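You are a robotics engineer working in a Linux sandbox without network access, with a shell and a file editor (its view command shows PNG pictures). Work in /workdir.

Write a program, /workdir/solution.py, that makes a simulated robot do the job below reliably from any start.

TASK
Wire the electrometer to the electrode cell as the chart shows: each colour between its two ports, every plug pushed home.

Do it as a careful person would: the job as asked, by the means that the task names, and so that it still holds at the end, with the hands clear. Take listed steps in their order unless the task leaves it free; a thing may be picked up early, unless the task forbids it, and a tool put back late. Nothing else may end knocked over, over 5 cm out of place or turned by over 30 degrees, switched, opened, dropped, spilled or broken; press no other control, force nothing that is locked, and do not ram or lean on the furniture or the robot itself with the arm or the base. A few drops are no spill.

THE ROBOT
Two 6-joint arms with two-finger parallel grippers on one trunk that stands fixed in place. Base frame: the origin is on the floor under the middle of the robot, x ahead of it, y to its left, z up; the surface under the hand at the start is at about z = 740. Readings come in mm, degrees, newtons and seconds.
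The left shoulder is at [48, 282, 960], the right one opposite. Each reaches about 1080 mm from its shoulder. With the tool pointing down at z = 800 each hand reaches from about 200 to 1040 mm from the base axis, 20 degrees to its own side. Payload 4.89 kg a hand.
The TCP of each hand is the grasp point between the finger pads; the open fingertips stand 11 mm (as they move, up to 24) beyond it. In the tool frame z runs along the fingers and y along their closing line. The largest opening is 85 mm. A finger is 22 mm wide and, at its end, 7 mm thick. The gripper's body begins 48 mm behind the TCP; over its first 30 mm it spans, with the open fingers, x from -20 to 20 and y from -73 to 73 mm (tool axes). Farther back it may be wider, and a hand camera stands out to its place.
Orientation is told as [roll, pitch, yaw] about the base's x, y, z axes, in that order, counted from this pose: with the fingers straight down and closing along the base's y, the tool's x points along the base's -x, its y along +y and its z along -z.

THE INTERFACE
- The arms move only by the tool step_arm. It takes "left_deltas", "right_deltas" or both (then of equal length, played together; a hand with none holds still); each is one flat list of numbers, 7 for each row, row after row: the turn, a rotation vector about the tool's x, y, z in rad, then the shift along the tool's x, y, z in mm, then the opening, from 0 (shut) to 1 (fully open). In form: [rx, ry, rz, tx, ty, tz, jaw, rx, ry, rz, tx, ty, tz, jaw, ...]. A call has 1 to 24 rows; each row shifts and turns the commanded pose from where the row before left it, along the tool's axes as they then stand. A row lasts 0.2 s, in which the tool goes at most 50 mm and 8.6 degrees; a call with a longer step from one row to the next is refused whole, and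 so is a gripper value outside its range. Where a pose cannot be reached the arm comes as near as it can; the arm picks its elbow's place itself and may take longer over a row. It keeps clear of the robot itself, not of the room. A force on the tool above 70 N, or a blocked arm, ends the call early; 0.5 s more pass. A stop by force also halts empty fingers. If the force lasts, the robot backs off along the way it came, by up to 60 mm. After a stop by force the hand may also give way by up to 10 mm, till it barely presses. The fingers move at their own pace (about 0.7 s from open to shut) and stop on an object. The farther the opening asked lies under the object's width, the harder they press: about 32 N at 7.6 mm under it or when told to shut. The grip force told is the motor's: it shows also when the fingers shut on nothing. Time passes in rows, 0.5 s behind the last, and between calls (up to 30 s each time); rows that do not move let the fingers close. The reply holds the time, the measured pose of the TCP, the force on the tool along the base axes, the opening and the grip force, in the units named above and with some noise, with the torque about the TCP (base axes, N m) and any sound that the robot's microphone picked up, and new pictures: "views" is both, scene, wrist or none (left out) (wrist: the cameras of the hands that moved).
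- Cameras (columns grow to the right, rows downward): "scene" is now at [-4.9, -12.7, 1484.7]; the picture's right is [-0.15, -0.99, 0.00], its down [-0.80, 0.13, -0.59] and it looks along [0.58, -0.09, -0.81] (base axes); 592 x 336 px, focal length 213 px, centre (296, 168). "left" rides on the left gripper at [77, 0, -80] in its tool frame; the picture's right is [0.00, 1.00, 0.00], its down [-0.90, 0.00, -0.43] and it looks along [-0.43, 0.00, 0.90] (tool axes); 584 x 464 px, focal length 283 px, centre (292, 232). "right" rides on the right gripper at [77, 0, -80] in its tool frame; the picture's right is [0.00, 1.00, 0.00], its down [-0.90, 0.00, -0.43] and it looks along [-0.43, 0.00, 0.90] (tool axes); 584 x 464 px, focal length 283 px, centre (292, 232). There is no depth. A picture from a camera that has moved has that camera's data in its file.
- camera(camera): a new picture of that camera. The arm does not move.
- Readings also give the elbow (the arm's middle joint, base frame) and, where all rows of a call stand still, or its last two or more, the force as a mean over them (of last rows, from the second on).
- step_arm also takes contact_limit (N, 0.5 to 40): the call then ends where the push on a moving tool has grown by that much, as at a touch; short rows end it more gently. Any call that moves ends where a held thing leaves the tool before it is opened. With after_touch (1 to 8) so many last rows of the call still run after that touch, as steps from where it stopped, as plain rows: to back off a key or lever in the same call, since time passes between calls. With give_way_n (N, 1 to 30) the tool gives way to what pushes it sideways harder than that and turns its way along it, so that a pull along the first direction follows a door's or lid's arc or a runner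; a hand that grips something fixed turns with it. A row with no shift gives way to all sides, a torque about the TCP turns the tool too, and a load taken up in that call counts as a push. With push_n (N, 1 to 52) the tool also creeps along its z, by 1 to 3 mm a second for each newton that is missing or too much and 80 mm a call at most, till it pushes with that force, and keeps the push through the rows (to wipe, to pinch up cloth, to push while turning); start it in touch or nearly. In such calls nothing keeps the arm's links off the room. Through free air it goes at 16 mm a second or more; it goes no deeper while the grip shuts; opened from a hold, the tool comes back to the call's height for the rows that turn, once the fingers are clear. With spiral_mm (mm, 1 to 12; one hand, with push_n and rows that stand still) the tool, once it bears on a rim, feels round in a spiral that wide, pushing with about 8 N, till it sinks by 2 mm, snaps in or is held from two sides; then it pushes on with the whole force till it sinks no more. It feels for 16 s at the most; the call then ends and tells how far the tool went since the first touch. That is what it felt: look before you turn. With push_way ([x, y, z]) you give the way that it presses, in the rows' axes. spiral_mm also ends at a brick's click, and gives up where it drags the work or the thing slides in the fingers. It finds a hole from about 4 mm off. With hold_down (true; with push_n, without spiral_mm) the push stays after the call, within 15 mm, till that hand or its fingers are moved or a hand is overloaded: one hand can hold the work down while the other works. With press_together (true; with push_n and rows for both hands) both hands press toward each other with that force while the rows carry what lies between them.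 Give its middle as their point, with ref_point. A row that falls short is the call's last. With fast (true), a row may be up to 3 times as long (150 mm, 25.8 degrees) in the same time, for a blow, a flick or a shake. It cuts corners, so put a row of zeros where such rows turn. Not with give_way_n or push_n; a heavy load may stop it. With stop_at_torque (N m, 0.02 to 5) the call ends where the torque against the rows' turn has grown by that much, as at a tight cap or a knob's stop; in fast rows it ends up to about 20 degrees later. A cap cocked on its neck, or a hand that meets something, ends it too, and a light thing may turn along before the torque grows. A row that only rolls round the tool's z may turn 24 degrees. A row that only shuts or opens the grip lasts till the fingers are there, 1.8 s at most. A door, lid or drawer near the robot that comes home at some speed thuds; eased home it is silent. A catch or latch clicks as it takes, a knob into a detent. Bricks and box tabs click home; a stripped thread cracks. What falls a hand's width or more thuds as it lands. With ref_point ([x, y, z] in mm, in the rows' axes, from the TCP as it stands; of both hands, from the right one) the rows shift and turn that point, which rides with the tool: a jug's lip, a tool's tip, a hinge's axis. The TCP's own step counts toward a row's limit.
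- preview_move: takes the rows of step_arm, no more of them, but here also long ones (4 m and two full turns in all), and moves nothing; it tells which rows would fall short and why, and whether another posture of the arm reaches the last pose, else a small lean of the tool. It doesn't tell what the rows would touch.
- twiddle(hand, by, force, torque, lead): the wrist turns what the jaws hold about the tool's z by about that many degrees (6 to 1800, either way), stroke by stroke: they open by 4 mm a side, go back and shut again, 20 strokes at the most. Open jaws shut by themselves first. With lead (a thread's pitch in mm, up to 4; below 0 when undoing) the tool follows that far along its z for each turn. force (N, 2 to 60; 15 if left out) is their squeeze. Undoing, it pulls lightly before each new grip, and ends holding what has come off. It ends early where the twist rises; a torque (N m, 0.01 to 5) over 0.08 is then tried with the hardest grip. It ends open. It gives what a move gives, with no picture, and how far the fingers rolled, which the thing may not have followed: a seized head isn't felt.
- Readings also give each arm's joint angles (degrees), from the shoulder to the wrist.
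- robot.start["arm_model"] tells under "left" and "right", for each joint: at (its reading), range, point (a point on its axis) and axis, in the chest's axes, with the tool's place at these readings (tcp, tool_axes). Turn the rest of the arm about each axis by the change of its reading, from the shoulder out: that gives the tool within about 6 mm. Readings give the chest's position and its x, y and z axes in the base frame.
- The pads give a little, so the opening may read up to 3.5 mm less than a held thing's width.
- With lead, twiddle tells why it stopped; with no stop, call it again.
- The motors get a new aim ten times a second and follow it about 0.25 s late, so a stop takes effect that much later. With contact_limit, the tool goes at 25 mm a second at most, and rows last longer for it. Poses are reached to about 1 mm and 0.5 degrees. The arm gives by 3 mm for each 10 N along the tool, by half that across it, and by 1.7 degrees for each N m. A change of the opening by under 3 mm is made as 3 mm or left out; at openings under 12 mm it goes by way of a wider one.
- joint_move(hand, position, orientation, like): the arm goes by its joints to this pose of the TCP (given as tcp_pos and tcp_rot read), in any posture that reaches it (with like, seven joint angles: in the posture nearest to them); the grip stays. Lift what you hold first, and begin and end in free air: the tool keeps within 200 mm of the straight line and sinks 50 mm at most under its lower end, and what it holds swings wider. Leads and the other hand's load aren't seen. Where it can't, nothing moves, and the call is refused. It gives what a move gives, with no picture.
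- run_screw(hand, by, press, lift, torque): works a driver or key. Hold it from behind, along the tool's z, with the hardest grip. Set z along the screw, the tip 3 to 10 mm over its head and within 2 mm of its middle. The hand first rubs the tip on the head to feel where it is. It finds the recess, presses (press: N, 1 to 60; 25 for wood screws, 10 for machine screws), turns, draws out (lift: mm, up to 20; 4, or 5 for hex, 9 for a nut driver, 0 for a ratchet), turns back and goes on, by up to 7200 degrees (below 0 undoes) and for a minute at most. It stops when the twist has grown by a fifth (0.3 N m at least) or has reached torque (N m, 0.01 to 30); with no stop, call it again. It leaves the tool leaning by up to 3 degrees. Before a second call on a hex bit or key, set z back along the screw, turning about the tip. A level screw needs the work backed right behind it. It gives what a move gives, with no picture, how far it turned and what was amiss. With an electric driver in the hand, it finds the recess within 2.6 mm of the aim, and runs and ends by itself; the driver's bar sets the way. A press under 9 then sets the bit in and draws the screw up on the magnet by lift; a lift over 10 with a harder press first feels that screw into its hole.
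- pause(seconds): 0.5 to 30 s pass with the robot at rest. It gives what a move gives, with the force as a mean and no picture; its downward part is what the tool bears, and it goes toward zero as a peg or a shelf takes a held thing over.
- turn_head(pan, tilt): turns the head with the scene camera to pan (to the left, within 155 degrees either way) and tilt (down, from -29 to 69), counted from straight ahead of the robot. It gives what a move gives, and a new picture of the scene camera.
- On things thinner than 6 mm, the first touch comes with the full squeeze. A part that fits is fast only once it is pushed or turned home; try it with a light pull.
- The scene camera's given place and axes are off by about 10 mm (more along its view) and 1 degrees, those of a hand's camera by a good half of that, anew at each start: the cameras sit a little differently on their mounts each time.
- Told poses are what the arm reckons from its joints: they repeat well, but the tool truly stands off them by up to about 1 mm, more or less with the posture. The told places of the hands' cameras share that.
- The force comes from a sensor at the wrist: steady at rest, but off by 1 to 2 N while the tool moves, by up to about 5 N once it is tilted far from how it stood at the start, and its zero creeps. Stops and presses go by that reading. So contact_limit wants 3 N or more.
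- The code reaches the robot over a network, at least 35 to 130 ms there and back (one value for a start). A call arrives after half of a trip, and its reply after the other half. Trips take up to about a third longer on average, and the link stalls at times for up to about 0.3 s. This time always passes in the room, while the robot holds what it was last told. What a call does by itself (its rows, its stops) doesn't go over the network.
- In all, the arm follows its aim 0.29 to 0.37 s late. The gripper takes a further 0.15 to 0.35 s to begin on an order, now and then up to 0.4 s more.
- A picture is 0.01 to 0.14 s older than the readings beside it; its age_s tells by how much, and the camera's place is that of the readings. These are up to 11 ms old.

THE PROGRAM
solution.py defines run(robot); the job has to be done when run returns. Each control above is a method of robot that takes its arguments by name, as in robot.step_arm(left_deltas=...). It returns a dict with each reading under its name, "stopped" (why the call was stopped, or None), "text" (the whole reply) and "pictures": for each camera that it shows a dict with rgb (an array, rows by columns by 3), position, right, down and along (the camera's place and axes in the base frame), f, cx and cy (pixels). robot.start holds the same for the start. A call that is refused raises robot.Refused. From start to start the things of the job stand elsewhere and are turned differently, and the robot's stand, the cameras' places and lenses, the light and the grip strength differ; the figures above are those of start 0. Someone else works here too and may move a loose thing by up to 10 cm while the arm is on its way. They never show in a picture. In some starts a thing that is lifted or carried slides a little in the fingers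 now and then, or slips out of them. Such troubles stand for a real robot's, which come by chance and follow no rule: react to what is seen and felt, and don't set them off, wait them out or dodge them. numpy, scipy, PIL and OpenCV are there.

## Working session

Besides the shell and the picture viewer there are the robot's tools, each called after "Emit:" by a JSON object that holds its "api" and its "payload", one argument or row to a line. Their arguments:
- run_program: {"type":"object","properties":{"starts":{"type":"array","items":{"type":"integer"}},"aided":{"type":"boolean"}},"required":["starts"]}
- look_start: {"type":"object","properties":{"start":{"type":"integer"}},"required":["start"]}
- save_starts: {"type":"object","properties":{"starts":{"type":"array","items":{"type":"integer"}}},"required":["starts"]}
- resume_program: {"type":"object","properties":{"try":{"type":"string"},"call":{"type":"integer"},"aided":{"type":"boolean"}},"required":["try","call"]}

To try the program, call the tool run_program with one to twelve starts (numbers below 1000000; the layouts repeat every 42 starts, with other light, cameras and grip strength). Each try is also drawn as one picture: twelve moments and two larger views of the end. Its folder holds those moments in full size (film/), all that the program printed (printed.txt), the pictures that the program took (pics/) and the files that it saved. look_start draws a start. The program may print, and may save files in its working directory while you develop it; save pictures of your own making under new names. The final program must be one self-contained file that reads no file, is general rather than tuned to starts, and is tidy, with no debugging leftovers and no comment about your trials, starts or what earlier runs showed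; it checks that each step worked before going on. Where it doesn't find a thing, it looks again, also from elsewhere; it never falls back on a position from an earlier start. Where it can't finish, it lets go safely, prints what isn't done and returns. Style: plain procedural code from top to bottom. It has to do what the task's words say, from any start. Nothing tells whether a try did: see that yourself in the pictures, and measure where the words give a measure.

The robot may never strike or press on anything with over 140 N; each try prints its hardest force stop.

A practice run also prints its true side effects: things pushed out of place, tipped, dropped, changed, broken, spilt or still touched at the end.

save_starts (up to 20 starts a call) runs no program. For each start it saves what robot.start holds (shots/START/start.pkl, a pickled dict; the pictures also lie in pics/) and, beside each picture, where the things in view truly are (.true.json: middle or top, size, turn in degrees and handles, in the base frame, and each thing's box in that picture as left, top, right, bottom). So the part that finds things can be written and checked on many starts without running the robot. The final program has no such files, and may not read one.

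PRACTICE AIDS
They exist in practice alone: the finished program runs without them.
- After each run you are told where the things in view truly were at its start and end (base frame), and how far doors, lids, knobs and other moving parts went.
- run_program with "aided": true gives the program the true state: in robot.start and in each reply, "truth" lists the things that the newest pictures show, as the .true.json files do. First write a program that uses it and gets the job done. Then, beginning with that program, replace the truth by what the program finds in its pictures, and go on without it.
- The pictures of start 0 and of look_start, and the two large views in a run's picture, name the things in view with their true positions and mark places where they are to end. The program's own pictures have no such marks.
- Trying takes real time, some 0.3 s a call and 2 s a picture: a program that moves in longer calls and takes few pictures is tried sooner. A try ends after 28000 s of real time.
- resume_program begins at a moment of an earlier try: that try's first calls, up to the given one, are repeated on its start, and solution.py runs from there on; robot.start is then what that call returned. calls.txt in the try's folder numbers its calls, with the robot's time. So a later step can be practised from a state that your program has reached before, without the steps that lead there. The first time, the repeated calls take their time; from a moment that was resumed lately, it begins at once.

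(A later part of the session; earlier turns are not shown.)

Emit:
{"api": "run_program", "payload": {
  "starts": [0,1,2,7,8,13,14,23,27,28],
  "aided": true
}}

```text
start 0: the program ran to its end; ended at 703 s after 266 calls; force stops 4, the hardest at 95 N; side effects: none; picture: runs/016_start0/film.png
truly, at the start (base frame, mm): red test lead middle [680.0, 165.0, 744.0]; red plug middle [542.0, 86.0, 746.0], turned -62.0 degrees; red plug middle [527.0, 113.0, 746.0], turned -89.0 degrees; white test lead middle [450.0, -215.0, 743.0]; white plug middle [523.0, -71.0, 746.0], turned 136.0 degrees; white plug middle [553.0, -91.0, 746.0], turned -18.0 degrees; blue test lead middle [692.0, 164.0, 744.0]; blue plug middle [792.0, 295.0, 746.0], turned 22.0 degrees; blue plug middle [819.0, 260.0, 747.0], turned 143.0 degrees; green test lead middle [367.0, -151.0, 743.0]; green plug middle [429.0, -2.0, 746.0], turned 140.0 degrees; green plug middle [460.0, -19.0, 746.0], turned 28.0 degrees; yellow test lead middle [810.0, 157.0, 743.0]; yellow plug middle [692.0, 46.0, 746.0], turned 151.0 degrees; yellow plug middle [671.0, 75.0, 746.0], turned 137.0 degrees
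truly, at the end (base frame, mm): red test lead middle [538.0, 7.0, 769.0]; red plug middle [510.0, -165.0, 778.0], turned -135.0 degrees; white test lead middle [540.0, -71.0, 777.0]; white plug middle [479.0, -195.0, 778.0], turned 46.0 degrees; white plug middle [701.0, 26.0, 778.0], turned -135.0 degrees; blue test lead middle [567.0, 81.0, 757.0]; blue plug middle [601.0, -73.0, 778.0], turned 34.0 degrees; green test lead middle [582.0, 98.0, 753.0]; green plug middle [571.0, -104.0, 778.0], turned 43.0 degrees; yellow test lead middle [589.0, -9.0, 759.0]; yellow plug middle [540.0, -134.0, 778.0], turned 41.0 degrees; yellow plug middle [670.0, -4.0, 778.0], turned -130.0 degrees
All ten plugs are home.
real 1856 cpu 92

start 1: the program ran to its end; ended at 503 s after 201 calls; force stops 0; side effects: none; picture: runs/016_start1/film.png
truly, at the start (base frame, mm): red test lead middle [657.0, 202.0, 743.0]; red plug middle [581.0, 60.0, 746.0], turned -42.0 degrees; red plug middle [551.0, 80.0, 746.0], turned 156.0 degrees; white test lead middle [354.0, -153.0, 743.0]; white plug middle [505.0, -125.0, 746.0], turned -88.0 degrees; white plug middle [521.0, -153.0, 746.0], turned -81.0 degrees; blue test lead middle [684.0, 79.0, 743.0]; blue plug middle [780.0, 206.0, 746.0], turned 130.0 degrees; blue plug middle [809.0, 184.0, 746.0], turned -30.0 degrees; green test lead middle [347.0, -91.0, 739.0]; green plug middle [490.0, -5.0, 746.0], turned -65.0 degrees; green plug middle [494.0, -44.0, 746.0], turned -59.0 degrees; yellow test lead middle [791.0, 68.0, 743.0]; yellow plug middle [678.0, -47.0, 746.0], turned 139.0 degrees; yellow plug middle [655.0, -19.0, 746.0], turned 135.0 degrees; dial thermometer middle [929.0,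 201.0, 791.0], turned -135.0 degrees
truly, at the end (base frame, mm): red test lead middle [546.0, -26.0, 759.0]; red plug middle [761.0, 16.0, 778.0], turned 42.0 degrees; red plug middle [510.0, -235.0, 778.0], turned -133.0 degrees; white test lead middle [511.0, -72.0, 759.0]; white plug middle [480.0, -266.0, 778.0], turned -128.0 degrees; white plug middle [700.0, -44.0, 778.0], turned 44.0 degrees; blue test lead middle [565.0, 0.0, 759.0]; blue plug middle [601.0, -144.0, 778.0], turned 30.0 degrees; blue plug middle [731.0, -14.0, 778.0], turned -134.0 degrees; green test lead middle [573.0, -3.0, 758.0]; green plug middle [792.0, 47.0, 778.0], turned -134.0 degrees; green plug middle [571.0, -175.0, 778.0], turned 44.0 degrees; yellow test lead middle [529.0, -54.0, 756.0]; yellow plug middle [670.0, -75.0, 778.0], turned -134.0 degrees; yellow plug middle [540.0, -205.0, 778.0], turned 47.0 degrees; dial thermometer middle [929.0, 201.0, 791.0], turned -135.0 degrees
All ten plugs are home.
real 1271 cpu 71

start 2: the program ran to its end; ended at 511 s after 190 calls; force stops 0; side effects: none; picture: runs/016_start2/film.png
truly, at the start (base frame, mm): red test lead middle [432.0, 706.0, 743.0]; red plug middle [418.0, 546.0, 746.0], turned -19.0 degrees; red plug middle [383.0, 552.0, 746.0], turned -180.0 degrees; white test lead middle [560.0, 242.0, 743.0]; white plug middle [502.0, 382.0, 746.0], turned -149.0 degrees; white plug middle [531.0, 402.0, 746.0], turned 49.0 degrees; blue test lead middle [476.0, 638.0, 743.0]; blue plug middle [458.0, 799.0, 747.0], turned -143.0 degrees; blue plug middle [493.0, 799.0, 746.0], turned 13.0 degrees; green test lead middle [390.0, 278.0, 743.0]; green plug middle [390.0, 440.0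, 746.0], turned 167.0 degrees; green plug middle [426.0, 436.0, 746.0], turned 34.0 degrees; yellow test lead middle [531.0, 701.0, 743.0]; yellow plug middle [563.0, 543.0, 746.0], turned -150.0 degrees; yellow plug middle [528.0, 540.0, 746.0], turned -164.0 degrees
truly, at the end (base frame, mm): red test lead middle [455.0, 467.0, 756.0]; red plug middle [577.0, 294.0, 778.0], turned 80.0 degrees; white test lead middle [525.0, 390.0, 763.0]; white plug middle [577.0, 564.0, 778.0], turned -90.0 degrees; white plug middle [577.0, 251.0, 778.0], turned 90.0 degrees; blue test lead middle [469.0, 490.0, 754.0]; blue plug middle [577.0, 423.0, 778.0], turned -88.0 degrees; blue plug middle [577.0, 607.0, 778.0], turned 3.0 degrees; green test lead middle [448.0, 514.0, 757.0]; green plug middle [577.0, 380.0, 778.0], turned 90.0 degrees; yellow test lead middle [431.0, 462.0, 761.0]; yellow plug middle [577.0, 337.0, 778.0], turned -91.0 degrees; yellow plug middle [577.0, 521.0, 778.0], turned -93.0 degrees
All ten plugs are home.
real 1302 cpu 67

start 7: the program ran to its end; ended at 1054 s after 409 calls; force stops 0; side effects: none; picture: runs/016_start7/film.png
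truly, at the start (base frame, mm): red test lead middle [416.0, 759.0, 743.0]; red plug middle [421.0, 598.0, 746.0], turned -29.0 degrees; red plug middle [388.0, 611.0, 746.0], turned 164.0 degrees; white test lead middle [507.0, 255.0, 743.0]; white plug middle [513.0, 416.0, 746.0], turned 165.0 degrees; white plug middle [548.0, 411.0, 746.0], turned 32.0 degrees; blue test lead middle [475.0, 638.0, 743.0]; blue plug middle [457.0, 799.0, 746.0], turned 167.0 degrees; blue plug middle [493.0, 799.0, 746.0], turned 7.0 degrees; green test lead middle [427.0, 238.0, 743.0]; green plug middle [395.0, 396.0, 746.0], turned 179.0 degrees; green plug middle [430.0, 399.0, 746.0], turned 46.0 degrees; yellow test lead middle [545.0, 730.0, 743.0]; yellow plug middle [560.0, 567.0, 746.0], turned 175.0 degrees; yellow plug middle [525.0, 574.0, 746.0], turned 172.0 degrees; air filter middle [480.0, 933.0, 760.0], turned -90.0 degrees
truly, at the end (base frame, mm): red test lead middle [453.0, 469.0, 755.0]; red plug middle [577.0, 294.0, 778.0], turned -88.0 degrees; white test lead middle [466.0, 407.0, 759.0]; white plug middle [577.0, 251.0, 778.0], turned 90.0 degrees; white plug middle [577.0, 564.0, 778.0], turned -88.0 degrees; blue test lead middle [438.0, 520.0, 759.0]; blue plug middle [577.0, 423.0, 778.0], turned 99.0 degrees; blue plug middle [577.0, 607.0, 778.0], turned -87.0 degrees; green test lead middle [452.0, 508.0, 761.0]; green plug middle [576.0, 380.0, 778.0], turned 87.0 degrees; yellow test lead middle [465.0, 463.0, 770.0]; yellow plug middle [577.0, 521.0, 778.0], turned 90.0 degrees; yellow plug middle [575.0, 337.0, 778.0], turned 87.0 degrees
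All ten plugs are home.
real 2556 cpu 146

start 8: the program ran to its end; ended at 540 s after 198 calls; force stops 1, the hardest at 89 N; side effects: none; picture: runs/016_start8/film.png
truly, at the start (base frame, mm): red test lead middle [771.0, 219.0, 743.0]; red plug middle [648.0, 115.0, 746.0], turned -57.0 degrees; red plug middle [626.0, 146.0, 746.0], turned 133.0 degrees; white test lead middle [491.0, -190.0, 743.0]; white plug middle [580.0, -54.0, 746.0], turned 131.0 degrees; white plug middle [607.0, -77.0, 746.0], turned 16.0 degrees; blue test lead middle [751.0, 147.0, 743.0]; blue plug middle [844.0, 277.0, 746.0], turned 129.0 degrees; blue plug middle [878.0, 252.0, 746.0], turned -40.0 degrees; green test lead middle [398.0, -83.0, 743.0]; green plug middle [510.0, 33.0, 746.0], turned 120.0 degrees; green plug middle [533.0, 6.0, 746.0], turned 5.0 degrees; yellow test lead middle [829.0, 121.0, 743.0]; yellow plug middle [726.0, -3.0, 746.0], turned 151.0 degrees; yellow plug middle [701.0, 23.0, 746.0], turned 141.0 degrees
truly, at the end (base frame, mm): red test lead middle [622.0, 44.0, 756.0]; red plug middle [832.0, 87.0, 778.0], turned -105.0 degrees; red plug middle [580.0, -165.0, 778.0], turned -116.0 degrees; white test lead middle [578.0, -17.0, 758.0]; white plug middle [771.0, 27.0, 778.0], turned -137.0 degrees; white plug middle [550.0, -195.0, 778.0], turned 48.0 degrees; blue test lead middle [648.0, 29.0, 754.0]; blue plug middle [671.0, -74.0, 778.0], turned 42.0 degrees; blue plug middle [802.0, 57.0, 778.0], turned 40.0 degrees; green test lead middle [650.0, 86.0, 755.0]; green plug middle [863.0, 118.0, 778.0], turned -48.0 degrees; green plug middle [641.0, -103.0, 778.0], turned 36.0 degrees; yellow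 test lead middle [683.0, 42.0, 757.0]; yellow plug middle [740.0, -3.0, 778.0], turned 45.0 degrees; yellow plug middle [611.0, -134.0, 778.0], turned -132.0 degrees
All ten plugs are home.
real 1235 cpu 75

start 13: the program ran to its end; ended at 733 s after 281 calls; force stops 0; side effects: none; picture: runs/016_start13/film.png
truly, at the start (base frame, mm): red test lead middle [822.0, 336.0, 743.0]; red plug middle [734.0, 200.0, 746.0], turned -48.0 degrees; red plug middle [706.0, 223.0, 746.0], turned 152.0 degrees; white test lead middle [504.0, -127.0, 744.0]; white plug middle [620.0, -21.0, 747.0], turned 164.0 degrees; white plug middle [646.0, -43.0, 746.0], turned -50.0 degrees; blue test lead middle [799.0, 212.0, 743.0]; blue plug middle [903.0, 336.0, 746.0], turned 118.0 degrees; blue plug middle [927.0, 310.0, 746.0], turned -38.0 degrees; green test lead middle [557.0, -96.0, 744.0]; green plug middle [559.0, 67.0, 746.0], turned 0.0 degrees; green plug middle [596.0, 59.0, 746.0], turned -11.0 degrees; yellow test lead middle [861.0, 187.0, 743.0]; yellow plug middle [776.0, 49.0, 746.0], turned 156.0 degrees; yellow plug middle [747.0, 71.0, 746.0], turned 148.0 degrees
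truly, at the end (base frame, mm): red test lead middle [664.0, 89.0, 761.0]; red plug middle [867.0, 123.0, 778.0], turned -135.0 degrees; red plug middle [616.0, -129.0, 778.0], turned -131.0 degrees; white test lead middle [663.0, 1.0, 772.0]; white plug middle [586.0, -160.0, 778.0], turned 45.0 degrees; white plug middle [806.0, 62.0, 778.0], turned 46.0 degrees; blue test lead middle [694.0, 113.0, 772.0]; blue plug middle [837.0, 92.0, 778.0], turned 22.0 degrees; blue plug middle [707.0, -38.0, 778.0], turned -134.0 degrees; green test lead middle [752.0, 77.0, 771.0]; green plug middle [677.0, -68.0, 778.0], turned 44.0 degrees; yellow test lead middle [636.0, 53.0, 761.0]; yellow plug middle [776.0, 31.0, 778.0], turned 47.0 degrees; yellow plug middle [646.0, -98.0, 778.0], turned -136.0 degrees
All ten plugs are home.
real 1945 cpu 105

start 14: the program ran to its end; ended at 490 s after 201 calls; force stops 0; side effects: none; picture: runs/016_start14/film.png
truly, at the start (base frame, mm): red test lead middle [379.0, 779.0, 743.0]; red plug middle [416.0, 621.0, 746.0], turned -1.0 degrees; red plug middle [380.0, 617.0, 746.0], turned -164.0 degrees; white test lead middle [449.0, 220.0, 744.0]; white plug middle [506.0, 371.0, 746.0], turned 159.0 degrees; white plug middle [541.0, 353.0, 746.0], turned 150.0 degrees; blue test lead middle [479.0, 638.0, 743.0]; blue plug middle [454.0, 798.0, 746.0], turned 164.0 degrees; blue plug middle [490.0, 799.0, 746.0], turned 6.0 degrees; green test lead middle [420.0, 254.0, 744.0]; green plug middle [398.0, 414.0, 746.0], turned 3.0 degrees; green plug middle [434.0, 416.0, 746.0], turned 3.0 degrees; yellow test lead middle [518.0, 762.0, 744.0]; yellow plug middle [557.0, 614.0, 746.0],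 turned -177.0 degrees; yellow plug middle [521.0, 615.0, 746.0], turned 179.0 degrees; air filter middle [480.0, 933.0, 760.0], turned -90.0 degrees
truly, at the end (base frame, mm): red test lead middle [458.0, 453.0, 757.0]; red plug middle [577.0, 650.0, 778.0], turned -89.0 degrees; red plug middle [576.0, 294.0, 778.0], turned -84.0 degrees; white test lead middle [446.0, 409.0, 756.0]; white plug middle [577.0, 564.0, 778.0], turned -90.0 degrees; white plug middle [577.0, 251.0, 778.0], turned -90.0 degrees; blue test lead middle [464.0, 498.0, 758.0]; blue plug middle [576.0, 607.0, 778.0], turned -90.0 degrees; blue plug middle [577.0, 423.0, 778.0], turned 89.0 degrees; green test lead middle [464.0, 511.0, 761.0]; green plug middle [577.0, 693.0, 778.0], turned -89.0 degrees; green plug middle [577.0, 380.0, 778.0], turned 89.0 degrees; yellow test lead middle [442.0, 445.0, 758.0]; yellow plug middle [577.0, 337.0, 778.0], turned -90.0 degrees; yellow plug middle [576.0, 521.0, 778.0], turned 89.0 degrees; dial thermometer middle [565.0, 899.0, 791.0], turned -90.0 degrees
All ten plugs are home.
real 1128 cpu 69

start 23: the program ran to its end; ended at 1056 s after 368 calls; force stops 2, the hardest at 89 N; side effects: rw green lead was torn off its end; picture: runs/016_start23/film.png
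truly, at the start (base frame, mm): red test lead middle [845.0, 251.0, 745.0]; red plug middle [704.0, 180.0, 750.0], turned -69.0 degrees; red plug middle [684.0, 217.0, 747.0], turned -69.0 degrees; white test lead middle [572.0, -22.0, 743.0]; white plug middle [718.0, 47.0, 746.0], turned 99.0 degrees; white plug middle [730.0, 13.0, 746.0], turned -17.0 degrees; blue test lead middle [817.0, 253.0, 744.0]; blue plug middle [935.0, 362.0, 746.0], turned -50.0 degrees; blue plug middle [958.0, 333.0, 747.0], turned 173.0 degrees; green test lead middle [453.0, 14.0, 736.0]; green plug middle [577.0, 116.0, 746.0], turned -58.0 degrees; green plug middle [596.0, 85.0, 746.0], turned -58.0 degrees; yellow test lead middle [910.0, 210.0, 744.0]; yellow plug middle [805.0, 82.0, 746.0], turned 137.0 degrees; yellow plug middle [785.0, 114.0, 746.0], turned 130.0 degrees
truly, at the end (base frame, mm): red test lead middle [715.0, 98.0, 772.0]; red plug middle [902.0, 158.0, 778.0], turned -133.0 degrees; red plug middle [651.0, -94.0, 778.0], turned 45.0 degrees; white test lead middle [662.0, 57.0, 759.0]; white plug middle [621.0, -124.0, 778.0], turned 45.0 degrees; white plug middle [842.0, 97.0, 778.0], turned -134.0 degrees; blue test lead middle [774.0, 124.0, 768.0]; blue plug middle [872.0, 127.0, 778.0], turned -133.0 degrees; blue plug middle [742.0, -3.0, 778.0], turned -127.0 degrees; green test lead middle [691.0, 86.0, 759.0]; green plug middle [712.0, -33.0, 778.0], turned -135.0 degrees; green plug middle [927.0, 189.0, 791.0], turned -132.0 degrees; yellow test lead middle [764.0, 76.0, 770.0]; yellow plug middle [682.0, -63.0, 778.0], turned 44.0 degrees; yellow plug middle [812.0, 66.0, 778.0], turned 46.0 degrees; dial thermometer middle [1071.0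, 342.0, 791.0], turned -135.0 degrees
All ten plugs are home.
real 2596 cpu 109

start 27: the program ran to its end; ended at 519 s after 174 calls; force stops 0; side effects: none; picture: runs/016_start27/film.png
truly, at the start (base frame, mm): red test lead middle [279.0, 683.0, 743.0]; red plug middle [318.0, 526.0, 746.0], turned -2.0 degrees; red plug middle [283.0, 521.0, 746.0], turned -162.0 degrees; white test lead middle [457.0, 143.0, 743.0]; white plug middle [416.0, 300.0, 746.0], turned -178.0 degrees; white plug middle [452.0, 305.0, 746.0], turned 48.0 degrees; blue test lead middle [357.0, 558.0, 743.0]; blue plug middle [354.0, 720.0, 746.0], turned 154.0 degrees; blue plug middle [390.0, 717.0, 746.0], turned -2.0 degrees; green test lead middle [255.0, 247.0, 733.0]; green plug middle [284.0, 405.0, 746.0], turned -19.0 degrees; green plug middle [318.0, 393.0, 746.0], turned -19.0 degrees; yellow test lead middle [421.0, 583.0, 743.0]; yellow plug middle [452.0, 424.0, 746.0], turned -150.0 degrees; yellow plug middle [416.0, 422.0, 746.0], turned -165.0 degrees; air filter middle [380.0, 903.0, 760.0], turned -90.0 degrees
truly, at the end (base frame, mm): red test lead middle [278.0, 264.0, 746.0]; red plug middle [263.0, 494.0, 748.0], turned -31.0 degrees; red plug middle [477.0, 194.0, 778.0], turned 89.0 degrees; white test lead middle [368.0, 318.0, 756.0]; white plug middle [477.0, 151.0, 778.0], turned -76.0 degrees; white plug middle [477.0, 464.0, 778.0], turned 90.0 degrees; blue test lead middle [346.0, 442.0, 752.0]; blue plug middle [477.0, 507.0, 778.0], turned -88.0 degrees; blue plug middle [477.0, 323.0, 778.0], turned -88.0 degrees; green test lead middle [299.0, 486.0, 743.0]; green plug middle [264.0, 382.0, 747.0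], turned 3.0 degrees; yellow test lead middle [354.0, 346.0, 753.0]; yellow plug middle [477.0, 237.0, 778.0], turned -89.0 degrees; yellow plug middle [477.0, 421.0, 778.0], turned 90.0 degrees
Not done, because no way was found to go on. Not home: the red plug for port 2 from the left, the green plug for port 7 from the left.
real 1083 cpu 132

start 28: the program ran to its end; ended at 729 s after 251 calls; force stops 0; side effects: none; picture: runs/016_start28/film.png
truly, at the start (base frame, mm): red test lead middle [489.0, 587.0, 743.0]; red plug middle [474.0, 426.0, 746.0], turned -20.0 degrees; red plug middle [439.0, 433.0, 746.0], turned -178.0 degrees; white test lead middle [572.0, 108.0, 743.0]; white plug middle [571.0, 270.0, 746.0], turned 168.0 degrees; white plug middle [607.0, 266.0, 746.0], turned 34.0 degrees; blue test lead middle [564.0, 580.0, 745.0]; blue plug middle [637.0, 720.0, 746.0], turned 148.0 degrees; green test lead middle [406.0, 130.0, 734.0]; green plug middle [446.0, 285.0, 746.0], turned -24.0 degrees; green plug middle [479.0, 271.0, 746.0], turned -24.0 degrees; yellow test lead middle [567.0, 671.0, 743.0]; yellow plug middle [598.0, 535.0, 746.0], turned -176.0 degrees; yellow plug middle [563.0, 539.0, 746.0], turned 179.0 degrees; dial thermometer middle [616.0, 799.0, 791.0], turned -90.0 degrees
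truly, at the end (base frame, mm): red test lead middle [519.0, 369.0, 765.0]; red plug middle [627.0, 194.0, 778.0], turned -88.0 degrees; white test lead middle [518.0, 313.0, 760.0]; white plug middle [627.0, 151.0, 778.0], turned 89.0 degrees; white plug middle [627.0, 464.0, 778.0], turned -78.0 degrees; blue test lead middle [487.0, 407.0, 755.0]; blue plug middle [627.0, 507.0, 778.0], turned 91.0 degrees; blue plug middle [627.0, 323.0, 778.0], turned 91.0 degrees; green test lead middle [512.0, 404.0, 767.0]; green plug middle [627.0, 280.0, 778.0], turned -90.0 degrees; yellow test lead middle [509.0, 319.0, 761.0]; yellow plug middle [626.0, 421.0, 778.0], turned -89.0 degrees; yellow plug middle [627.0, 237.0, 778.0], turned -90.0 degrees
All ten plugs are home.
real 1969 cpu 103
```

```bash
cd /workdir && ls && wc -l src/*.py && cat src/a_head.py src/b_geom.py
```

```text
base.py
brief.sh
build.sh
calls.py
dev.py
e1.py
e2.py
e3.py
e4.py
ed.py
lg.py
mkexp.py
mont.py
notes.txt
pics
rough.pkl
runs
shots
show.py
solution.py
src
start0
steps.py
t1.py
t10.py
t11.py
t12.py
t13.py
t14.py
t15.py
t16.py
t17.py
t18.py
t19.py
t2.py
t20.py
t21.py
t22.py
t23.py
t3.py
t4.py
t5.py
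t6.py
t7.py
t8.py
t9.py
v
   66 src/a_head.py
  278 src/b_geom.py
  130 src/c_find.py
   83 src/d_chart.py
  199 src/e_see.py
  197 src/f_plan.py
  198 src/g_act.py
   47 src/harness.py
   51 src/z_run.py
 1249 total
"""Wire the electrometer to the electrode cell as the chart shows.

One hand does the job.  It finds the two rows of ports, calibrates its camera on them, reads
the chart and the port labels, and then takes the plugs one by one from the bench to their ports.

Places are given in the bench frame, in mm: the origin is on the bench top, midway between the
two boxes and in the plane of their front panels; x points into the boxes, y to the left, z up.
A pose of the hand is (x, y, z, yaw, tilt, roll); at tilt > 0 the fingers point forward.
"""
from itertools import combinations, permutations, product
from types import SimpleNamespace

import cv2
import numpy as np
from scipy.ndimage import map_coordinates
from scipy.optimize import least_squares
from scipy.spatial import ConvexHull
from scipy.spatial.transform import Rotation

# The equipment.
PITCH = 43.0
PORT_Y = np.array([side * 135.0 - k * PITCH for side in (1, -1) for k in range(-2, 3)])
PORT_Z = 38.0
PORT_RADIUS = 9.0
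PLUG_RADIUS = 6.5
BODY_END = 16.0  # lengths along a plug count from the middle of its body
RELIEF_END = -28.0
PIN_END = 34.0
PIN_LENGTH = PIN_END - BODY_END
CORD_RADIUS = 2.0
CORD_LENGTH = 520.0
HOME_GAP = 2.0  # a plug that has snapped in and seems to stand out by no more than this is home
GAP_BIAS = 1.5  # how much deeper than it is a plug in a port seems from above
COLOURS = ("red", "green", "blue", "yellow", "white")
HUES = {"red": (2, 0.98), "green": (132, 0.52), "blue": (-138, 0.74), "yellow": (48, 0.88)}  # hue and strength
LABEL_RISE = 22.0
CHART_PLACE = np.array([207.0, 0.0, 232.0])  # where to look for the chart, which stands behind the boxes
CHART_DOWN = np.array([-0.196, 0.0, -0.981])
CHART_ROW = 43.3
CHART_LINE = 159.0
WORD_OFFSET = 67.0  # from the end of a line on the chart to the middle of its word
BOX_END = 243.0
BENCH_EDGE = -240.0
MAP_CORNER = np.array([-270.0, -420.0])
MAP_SIZE = (890, 330)

# The robot.
BENCH_HEIGHT = 740.0
FULL_OPENING = 85.0
GRIP_OPENING = 21.0
TRAVEL_HEIGHT = 95.0
CARRY_HEIGHT = 62.0
HOVER = 42.0
STANDOFF = 8.0  # from the tip of a carried plug to its port
ROUNDS = 80
SEARCH = [(0, 0), (0, 4.5), (0, -4.5), (0, 9), (0, -9), (4, 0), (-4, 0)]  # where to feel for a port, aside and up
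FINGERTIP = 23.5  # how far the nearly shut fingers stand beyond the TCP
TOOL_DOWN = np.diag([-1.0, 1.0, -1.0])
JOINTS = [0, 1, 3, 4, 5, 6]
X, Y, Z = np.eye(3)


class Stuck(Exception):
    """The job cannot be carried on."""


# ---------------------------------------------------------------- geometry and motion

def heading(yaw):
    return np.array([np.cos(np.radians(yaw)), np.sin(np.radians(yaw)), 0.0])


def wrap(angle):
    return (angle + 180.0) % 360.0 - 180.0


def spin(yaw):
    return Rotation.from_euler("z", yaw, degrees=True).as_matrix()


def tool_axes(yaw, tilt, roll):
    return Rotation.from_euler("xyz", [roll, -tilt, yaw], degrees=True).as_matrix() @ TOOL_DOWN


def to_base(s, pose):
    return s.origin + spin(s.yaw) @ np.array(pose[:3], float), spin(s.yaw) @ tool_axes(*pose[3:])


def told_pose(reply, hand):
    roll, pitch, yaw = reply[hand + "_tcp_rot"]
    return np.array(reply[hand + "_tcp_pos"], float), tool_axes(yaw, -pitch, roll)


def hand_place(s):
    """The measured place and axes of the tool in the bench frame."""
    place, axes = told_pose(s.reply, s.hand)
    return spin(-s.yaw) @ (place - s.origin), spin(-s.yaw) @ axes


def hand_pose(s):
    place, axes = hand_place(s)
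    roll, pitch, yaw = Rotation.from_matrix(axes @ TOOL_DOWN).as_euler("xyz", degrees=True)
    return np.r_[place, s.pose[3] + wrap(yaw - s.pose[3]), -pitch, roll]


def hand_force(s):
    return spin(-s.yaw) @ np.array(s.reply[s.hand + "_wrist_force"], float)


def grip_width(s):
    return s.reply[s.hand + "_grip_width"]


def take_hand(s, hand):
    """Make this hand the one that the moves are for."""
    s.hand = hand
    s.aim = told_pose(s.reply, hand)
    s.opening = min(grip_width(s), FULL_OPENING)
    s.pose = np.zeros(6)
    s.pose = hand_pose(s)


def set_frame(s, shift, turn):
    """Move the bench frame by a shift and a turn given in its present axes."""
    s.origin = s.origin + spin(s.yaw) @ shift
    s.yaw += turn
    s.pose = np.r_[spin(-turn) @ (s.pose[:3] - shift), s.pose[3] - turn, s.pose[4:]]


def move(s, *poses, opening=None, pace=45.0, rest=0, look=False, touching=False, trim=0.4, **options):
    """Go through the poses at pace mm a row, then stand still for rest rows.

    Returns whether the hand went all the way.  With look, s.view is a new picture.  Unless the hand
    is touching, the share trim of the arm's drift is made up for in the next move.
    """
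    if opening is not None:
        s.opening = opening
    path = []
    for pose in poses:
        way = np.array(pose, float) - s.pose
        count = int(max(1, np.ceil(np.linalg.norm(way[:3]) / pace), np.ceil(np.linalg.norm(way[3:]) / 7.5)))
        path += [s.pose + way * (k + 1) / count for k in range(count)]
        s.pose = path[-1]
    path += [s.pose] * rest
    for first in range(0, len(path), 24):
        rows = []
        for pose in path[first:first + 24]:
            place, axes = to_base(s, pose)
            rows += [*Rotation.from_matrix(s.aim[1].T @ axes).as_rotvec(), *(s.aim[1].T @ (place - s.aim[0])),
                     s.opening / FULL_OPENING]
            s.aim = place, axes
        if look and first + 24 >= len(path):
            options["views"] = "wrist"
        s.reply = s.robot.step_arm(**{s.hand + "_deltas": [float(v) for v in rows]}, **options)
        s.heard += [line for line in s.reply["text"].splitlines() if line.startswith("heard")]
        cut_short = s.reply["stopped"] or "out of reach" in s.reply["text"]
        if cut_short:
            break
    place, axes = told_pose(s.reply, s.hand)
    miss = place - s.aim[0]
    twist = Rotation.from_matrix(s.aim[1].T @ axes).as_rotvec()
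    arrived = not cut_short and (touching or (np.linalg.norm(miss) < 4 and np.linalg.norm(twist) < 0.03))
    if not arrived:
        s.aim = place, axes
        s.pose = hand_pose(s)
    elif not touching:
        miss, twist = np.clip(miss, -2, 2), np.clip(twist, -0.01, 0.01)
        s.aim = s.aim[0] + trim * miss, s.aim[1] @ Rotation.from_rotvec(trim * twist).as_matrix()
    if look:
        pictures = s.reply.get("pictures") or {}
        if s.hand not in pictures:
            pictures = s.robot.camera(camera=s.hand)["pictures"]
        s.picture = pictures[s.hand]
        s.view = make_view(s, s.picture, s.mount)
        s.view.hidden = finger_mask(s, s.view)
    return arrived


def solve_arm(s, pose, angles):
    """Joint angles that give the pose, beginning from these, and how far they miss it."""
    model = s.robot.start["arm_model"][s.hand]
    place, axes = to_base(s, pose)
    place = place - s.robot.start["chest position"]
    angles = np.array(angles, float)
    for _ in range(40):
        turned, shifted, hinges, pivots = np.eye(3), np.zeros(3), [], []
        for joint, change in zip(JOINTS, np.radians(angles - model["at"])[JOINTS]):
            axis, point = np.array(model["axis"][joint]), np.array(model["point"][joint])
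            hinges.append(turned @ axis)
            pivots.append(turned @ point + shifted)
            step = cv2.Rodrigues(axis * change)[0]
            shifted = shifted + turned @ (point - step @ point)
            turned = turned @ step
        tcp = turned @ model["tcp"] + shifted
        twist = Rotation.from_matrix(axes @ np.array(model["tool_axes"]) @ turned.T).as_rotvec()
        error = np.r_[place - tcp, 200 * twist]
        if np.linalg.norm(error) < 0.5:
            break
        jacobian = np.r_[np.cross(hinges, tcp - np.array(pivots)).T, 200 * np.array(hinges).T]
        change = np.linalg.solve(jacobian.T @ jacobian + 100 * np.eye(6), jacobian.T @ error)
        angles[JOINTS] += np.degrees(change * min(1.0, 0.4 / np.abs(change).max()))
    return angles, np.linalg.norm(error)


def within_reach(s, pose):
    """The pose with its yaw counted the way that the wrist can turn, or None if out of reach."""
    model = s.robot.start["arm_model"][s.hand]
    angles, _ = solve_arm(s, [*pose[:3], 0.0, 0.0, 0.0], model["at"])
    sense = np.sign(model["axis"][6][2])
    wrist = wrap(angles[6] + sense * pose[3])
    pose = np.r_[pose[:3], sense * (wrist - angles[6]), pose[4:]]
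    angles[6] = wrist
    angles, miss = solve_arm(s, pose, angles)
    low, high = np.array(model["range"])[JOINTS].T
    inside = np.all((angles[JOINTS] > low + 2) & (angles[JOINTS] < high - 2))
    return pose if miss < 1 and inside and 12 < angles[3] < 158 and angles[1] > -42 else None


def nearest_reachable(s, pose):
    """The pose, made more upright and brought toward the middle of the bench if the arm needs that."""
    for share, pull in product((1.0, 0.6, 0.0), (0.0, 0.15, 0.3)):
        trial = np.array(pose, float)
        trial[4:] *= share
        trial[:2] += pull * (np.array([-60.0, 0.0]) - trial[:2])
        trial = within_reach(s, trial)
        if trial is not None:
            return trial
    return np.array(pose, float)


def drawn_back(pose, distance):
    """The pose moved back along the fingers."""
    return np.r_[pose[:3] - distance * tool_axes(*pose[3:])[:, 2], pose[3:]]


def ahead(pose, distance):
    """The pose moved toward the panels."""
    return np.r_[pose[0] + distance, pose[1:]]


def look_from(s, pose, opening=None):
    """A picture from this pose or one near it; the hand first rises clear of the leads."""
    for detour in ([], [[-70, -60, 190, 0, 0, 0]]):
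        rise = [drawn_back(s.pose, TRAVEL_HEIGHT - s.pose[2])] if s.pose[2] < TRAVEL_HEIGHT - 5 else []
        if move(s, *rise, *detour, nearest_reachable(s, pose), opening=opening, rest=1, look=True):
            break
    return s.view


# ---------------------------------------------------------------- pictures

def make_view(s, picture, mount=np.zeros(6)):
    """A picture with its camera in the bench frame; mount corrects the camera's place and turn."""
    axes = spin(-s.yaw) @ np.column_stack([picture["right"], picture["down"], picture["along"]])
    return SimpleNamespace(rgb=np.asarray(picture["rgb"], np.float32), f=picture["f"],
                           centre=np.array([picture["cx"], picture["cy"]]) - 0.5,
                           eye=spin(-s.yaw) @ (picture["position"] - s.origin) + axes @ mount[:3],
                           axes=axes @ cv2.Rodrigues(mount[3:])[0])


def project(view, points):
    local = (points - view.eye) @ view.axes
    return view.centre + view.f * local[..., :2] / np.maximum(local[..., 2:], 1e-3)


def hand_size(back, opening):
    """Half the depth and half the width of the hand, so far back from its fingertips."""
    return (np.interp(back, [0, 38, 42, 68, 72, 105, 110], [11, 11, 15, 15, 20, 20, 45]),
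            opening / 2 + np.interp(back, [0, 7, 30, 45, 55, 68, 90], [7, 14, 16, 33, 37, 44, 55]))


def finger_mask(s, view):
    """The pixels of a fresh picture that the hand hides."""
    place, axes = hand_place(s)
    mask = np.zeros(view.rgb.shape[:2], np.uint8)
    for side, backs in product((1, -1), ((-0.5, 7, 30), (30, 45, 55), (55, 68, 90))):
        corners = []
        for back in backs:
            depth, width = hand_size(back, grip_width(s))
            inner = grip_width(s) / 2 - 0.5 if back < 60 else 0.0
            corners += [(x, side * y, FINGERTIP - back) for x in (-depth - 1, depth + 1) for y in (inner, width + 1.5)]
        cv2.fillConvexPoly(mask, cv2.convexHull(np.int32(project(view, place + np.array(corners) @ axes.T))), 1)
    return mask > 0


def plane_map(view, corner, across, down):
    """The homography from the pixels of a plane, spanned by two steps from a corner, to the picture."""
    lens = np.array([[view.f, 0, view.centre[0]], [0, view.f, view.centre[1]], [0, 0, 1]])
    return lens @ view.axes.T @ np.column_stack([across, down, corner - view.eye])


def flatten(view, image, corner, across, down, size, outside=0):
    """The image as it falls on a plane, size = (columns, rows) steps large."""
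    return cv2.warpPerspective(image, plane_map(view, np.asarray(corner, float), across, down), size,
                               flags=cv2.INTER_LINEAR | cv2.WARP_INVERSE_MAP, borderValue=(outside,) * 4)


def blur(image, sigma):
    return cv2.GaussianBlur(image, (0, 0), sigma)


def shifted(image, columns, rows):
    """The image's values so many columns and rows away from each pixel."""
    return cv2.warpAffine(image, np.array([[1.0, 0, columns], [0, 1.0, rows]]), image.shape[::-1],
                          flags=cv2.INTER_NEAREST | cv2.WARP_INVERSE_MAP)


def peaks(score, spacing, least):
    """Rows and columns of the local maxima, the highest first."""
    rows, columns = np.nonzero((score == cv2.dilate(score, np.ones((spacing, spacing)))) & (score > least))
    order = np.argsort(-score[rows, columns])
    return list(zip(rows[order], columns[order]))


def find_discs(view, corner, across, down, size, radius):
    """The middles of the dark discs of this radius (in steps) on a plane."""
    grey = flatten(view, view.rgb.mean(axis=2), corner, across, down, size)
    level = np.log(blur(grey, 1.0) + 8)
    slope_v, slope_u = np.gradient(level)
    strength = np.hypot(slope_u, slope_v) + 0.025
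    v, u = np.mgrid[-int(radius) - 5:int(radius) + 6, -int(radius) - 5:int(radius) + 6]
    ring = np.exp(-(np.hypot(u, v) - radius) ** 2 / 4.5)
    ring /= ring.sum() * np.maximum(np.hypot(u, v), 1)
    score = cv2.filter2D(slope_u / strength, -1, ring * u) + cv2.filter2D(slope_v / strength, -1, ring * v)
    angles = np.linspace(0, 2 * np.pi, 64, endpoint=False)[:, None]
    terms = np.hstack([np.cos(angles), np.sin(angles), angles ** 0, np.cos(2 * angles), np.sin(2 * angles)])
    found = []
    for row, column in peaks(score, int(2 * radius) | 1, 0.25)[:24]:
        middle, rim = np.array([column, row], float), radius
        for _ in range(3):
            radii = rim + np.linspace(-4, 4, 33)
            rays = map_coordinates(level, [middle[1] + np.sin(angles) * radii, middle[0] + np.cos(angles) * radii], order=1)
            rise = np.clip(np.gradient(rays, axis=1), 0, None) ** 3 + 1e-12
            edge = (rise * radii).sum(axis=1) / rise.sum(axis=1)
            weight = np.ones(len(edge))
            for _ in range(4):
                fit = np.linalg.lstsq(terms * weight[:, None], edge * weight, rcond=None)[0]
                weight = 1 / np.sqrt(1 + ((terms @ fit - edge) / 0.4) ** 2)
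            middle, rim = middle + fit[:2], fit[2]
        if np.percentile(np.abs(terms @ fit - edge), 85) < 1.0 and abs(rim / radius - 1) < 0.2:
            found.append(corner + middle[0] * across + middle[1] * down)
    return np.array(found).reshape(-1, 3)
```

```bash
cd /workdir && cat src/f_plan.py
```

```text
# ---------------------------------------------------------------- planning

def fixed_obstacles():
    """Points on the boxes, on the cell's lid and knob, and on the apparatus to the left."""
    def block(xs, ys, zs):
        return np.array(list(product(xs, ys, zs)), float)

    fronts = np.r_[np.arange(-BOX_END, -26, 8), np.arange(27, BOX_END + 1, 8)]
    return np.vstack([block([0], fronts, [15, 35, 55, 68, 78]), block([20, 45, 70], fronts[::2], [78]),
                      block([10, 45], np.arange(-165, -100, 15), [90]), block([30, 50], [-145, -125], [106]),
                      block(np.arange(-150, 40, 10), [403], [8, 20]), block(np.arange(-150, 40, 15), [432], [45, 75]),
                      block(np.arange(-70, 40, 15), [408], np.arange(40, 260, 25))])


OBSTACLES = fixed_obstacles()


def obstacles_near(s, place, but=None):
    """Points on all that the hand must not touch near a place, apart from one plug."""
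    lengths, widths = np.arange(-24.0, 17, 8), [-PLUG_RADIUS, 0, PLUG_RADIUS]
    parts = [along_plug(seat(s, port), 0, np.arange(-48.0, 17, 8), widths) for port in s.gaps]
    parts += [along_plug(plug.place, plug.yaw, lengths, widths) for plug in s.loose if plug is not but]
    points = np.vstack([OBSTACLES] + [part.reshape(-1, 3) + rise * Z for part in parts for rise in (0, 4)])
    return points[np.linalg.norm((points - place)[:, :2], axis=1) < 160]


def clearance(pose, opening, points):
    """About how far the hand and its camera stay from these points."""
    x, y, z = ((points - pose[:3]) @ tool_axes(*pose[3:])).T
    back = FINGERTIP - z
    depth, width = hand_size(back, opening)
    hand = np.max([np.abs(x) - depth, 0.85 * (np.abs(y) - width), -back], axis=0)
    camera = np.max([np.abs(x - 65) - 40, np.abs(y) - 25, z + 60], axis=0)
    return np.minimum(hand, camera).min(initial=50.0)


def make_grip(s, place, yaw, tilt, roll, radius, lift, points):
    """A grip on a round thing lying at this place, with the fingertips lift above the bench; None if it collides.

    Its cost tells how doubtful it is, its cover how far the fingertips reach past the thing's axis.
    """
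    fingers = tool_axes(yaw, tilt, roll)[:, 2]
    tips = lift + 11 * abs(np.sin(np.radians(tilt))) + (radius + 7) * abs(np.sin(np.radians(roll)))
    cover = (tips - radius) / fingers[2]
    pose = np.r_[place + (cover - FINGERTIP) * fingers, yaw, tilt, roll]
    opening = GRIP_OPENING - 2 * (PLUG_RADIUS - radius)
    room = clearance(pose, opening, points)
    if room < 0.5:
        return None
    widths = np.arange(radius + 2.5, opening / 2 + 8, 1.5)
    footprints = along_plug(place, yaw, np.arange(-12.0, 13, 2), np.r_[-widths, widths])
    in_the_way = sample(s.clutter if lift < 2 * CORD_RADIUS else s.lumps, footprints).max()
    cost = 70 * np.clip(4 * in_the_way - 1, 0, 1) + 2 * max(0.0, 4 - room)
    for failed in s.failed:
        cost += 8 * (np.linalg.norm(pose[:3] - failed[:3]) < 20) + 25 * (np.abs(pose[:3] - failed[:3]).max() < 2.5)
    return SimpleNamespace(pose=pose, opening=opening, cover=cover, cost=cost, lift=lift)


def foreign_colour(s, colour, points):
    return max(sample(tint, points).max() for name, tint in s.tints.items() if name != colour)


def plug_grips(s, plug):
    """The ways to take a plug by its body, the best first; a firm one will do for pushing it home."""
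    points, grips = obstacles_near(s, plug.place, plug), []
    leans = [(8, 0, 0.3), (0, 0, 0.3), (0, 0, 4.3), (-12, 0, 0.0), (-22, 0, 0.0), (20, 0, 0.0)]
    leans += [(0, side * roll, 0.0) for roll in range(5, 30, 5) for side in (1, -1)]
    for offset in (-6, -1, -11, 6, -16):
        place = plug.place + offset * heading(plug.yaw)
        crossed = foreign_colour(s, plug.colour, along_plug(place, plug.yaw, np.arange(-13.0, 14, 2), [-3, 3])) > 0.4
        for tilt, roll, lift in leans:
            grip = make_grip(s, place, plug.yaw, tilt, roll, PLUG_RADIUS, lift, points)
            if grip:
                grip.firm = grip.cover > 3 and tilt >= 0 and -12 < offset < (0 if tilt else -5)
                grip.cost += 70 * crossed + 0.5 * abs(offset + 6) + 3 * max(0.0, 5 - grip.cover) + abs(tilt - 8) / 8
                grips.append(grip)
    return sorted(grips, key=lambda grip: grip.cost)


def cord_grips(s, colour, path):
    """The ways to take a cord that runs along this path; each tells its length along it and the yaw back to its start."""
    grips = []
    for step, (place, yaw) in list(enumerate(path))[2:60:2]:
        if foreign_colour(s, colour, along_plug(place, yaw, np.arange(-12.0, 13, 2))) > 0.4 or place[0] < BENCH_EDGE + 8:
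            continue
        points = obstacles_near(s, place)
        for turn, roll in product((180, 0), (0, -8, 8)):
            grip = make_grip(s, place, yaw + turn, 0, roll, CORD_RADIUS, -0.5, points)
            if grip:
                grip.length, grip.forward = 5.0 * (step + 1), wrap(yaw + 180)
                grip.cost += 0.12 * grip.length + abs(roll) + (turn == 0)
                grips.append(grip)
    return grips


def first_reachable(s, grips):
    """The first grip that the arm can reach, with its pose turned as the wrist has to."""
    for grip, turn in product(grips[:40], (0, 7, -7)):
        pose = within_reach(s, grip.pose + (0, 0, 0, turn, 0, 0))
        if pose is not None and within_reach(s, drawn_back(pose, HOVER)) is not None:
            grip.pose = pose
            return grip
    return None


def hindrance(s, port, plug):
    """The trouble that this plug would make in this port: hiding plugs near the panels, or crossing its own cord."""
    cost = abs(PORT_Y[port] - plug.place[1]) / 40
    for other in s.loose:
        if other is not plug:
            x, y, _ = other.place
            cost += np.interp(-x, [80, 110], [1, 0]) * np.interp(abs(y - PORT_Y[port]), [30, 70], [45, 0])
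            other_is_left = (other.place - plug.place) @ heading(plug.yaw + 90) > 0
            cost += 10 * (other.colour == plug.colour and other_is_left == (PORT_Y[port] > 0))
    return cost


def urgency(s, plug):
    """Low for plugs to be taken soon: first those that could be swept off the bench, then those near the panels."""
    anchored = any(s.wiring[port] == plug.colour for port in s.gaps)
    outermost = max(-other.place[0] for other in s.loose if other.colour == plug.colour)
    if not anchored and outermost > 160:
        return np.interp(outermost, [160, 220], [-12, -22])
    return np.interp(-plug.place[0], [30, 90, 110, 160, 200], [0, 6, 24, 24, 0]) - 8 * anchored


def jostling(s, plug, goal):
    """The trouble of taking this plug forward, which makes its stiff cord drive the other plug against the panel."""
    return 25 * any(other.colour == plug.colour and other.place[0] > max(plug.place[0], -75) for other in s.loose
                    if (goal - plug.place) @ heading(other.yaw) > 0)


def free_spot(s, colour, place, yaws, least, handle=0.0):
    """A clear place, no nearer than least to this one, and one of the yaws for a plug held handle mm behind its middle."""
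    crowding = blur(s.clutter + 3 * s.lumps, 4)
    spots = np.array(list(product(np.arange(-190.0, -95, 10), np.arange(-330.0, 340, 15), [PLUG_RADIUS])))
    distances = np.linalg.norm(spots - place, axis=1)
    costs = 0.4 * distances + 0.3 * np.abs(spots[:, 0] + 125) + 1000 * (distances < least)
    for port in s.gaps:
        costs += 1000 * (s.wiring[port] == colour) * (np.linalg.norm(spots - seat(s, port), axis=1) > CORD_LENGTH - 110)
    options = []
    for yaw in yaws:
        hands = spots - handle * heading(yaw)
        astray = np.linalg.norm(hands - hands.clip((BENCH_EDGE + 10, -380, 0), (-70, 350, 10)), axis=1)
        around = along_plug(np.zeros(3), yaw, np.arange(-40.0, 41, 10), [-20, -10, 0, 10, 20]).reshape(-1, 3)
        crowd = sample(crowding, spots[:, None] + around).mean(axis=1)
        options += zip(costs + 900 * crowd + 5 * astray + 0.2 * abs(yaw - yaws[0]), spots, [yaw] * len(spots))
    options.sort(key=lambda option: option[0])
    for _, spot, yaw in options[:30]:
        if within_reach(s, [*spot[:2], 25, yaw, 0, 0]) is not None:
            return spot, yaw
    return options[0][1:]


def lost_cord(s, colour):
    """The cord of a plug that does not show, traced back from where it was last seen."""
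    ends = [(plug.place, plug.yaw) for plug in s.loose if plug.colour == colour]
    ends += [(onto(min(s.charts, key=lambda c: abs(c.eye[1] - PORT_Y[port])), seat(s, port)), 0.0)
             for port in s.gaps if s.wiring[port] == colour]
    if ends:
        path = trace_cord(s, colour, ends[0][0] + RELIEF_END * heading(ends[0][1]), ends[0][1] + 180)
    else:
        _, _, _, (column, row) = cv2.minMaxLoc(blur(s.tints[colour], 2))
        start = np.r_[MAP_CORNER + (row, column), CORD_RADIUS]
        path = max((trace_cord(s, colour, start, yaw) for yaw in range(0, 360, 45)), key=len)
    return [(place, yaw + 180) for place, yaw in path[::-1]]


def cord_step(s, colour, end, path, cost, rise):
    """The step, if there is one, that moves the end of a lead by the cord along this path."""
    grip = first_reachable(s, sorted(cord_grips(s, colour, path), key=lambda grip: grip.cost))
    return [(cost + grip.cost, pull_cord, (colour, end, grip, rise))] if grip else []


def list_steps(s):
    """All that could be done next, as (cost, action, its arguments)."""
    steps = [(30 * s.setbacks[port] - 50, push_again, (port,)) for port, gap in s.gaps.items() if gap > s.allowed[port]]
    for plug in s.loose:
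        ports = [port for port, colour in s.wiring.items() if colour == plug.colour and port not in s.gaps]
        grips, cost = plug_grips(s, plug), urgency(s, plug)
        firm, best = first_reachable(s, [grip for grip in grips if grip.firm]), first_reachable(s, grips)
        for port in ports if firm else []:
            trouble = hindrance(s, port, plug) + jostling(s, plug, s.ports[port]) + 8 * s.setbacks[port]
            steps.append((cost + firm.cost + trouble, move_plug, (plug, firm, port)))
        cost = max(cost, 0) + jostling(s, plug, plug.place + heading(plug.yaw))
        if best and (plug.place[0] > -95 or not firm or firm.cost > best.cost + 15):
            steps.append((cost + best.cost + 20, move_plug, (plug, best, None)))
        if not best or best.cost > 15:
            path = trace_cord(s, plug.colour, plug.place + RELIEF_END * heading(plug.yaw), plug.yaw + 180)
            steps += cord_step(s, plug.colour, plug.place, path, cost + 35, 35)
    for colour in COLOURS:
        if sum(plug.colour == colour for plug in s.loose) + sum(s.wiring[port] == colour for port in s.gaps) < 2:
            path = lost_cord(s, colour)
            steps += cord_step(s, colour, path[0][0], path, 70, 100) if path else []
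    return steps
```

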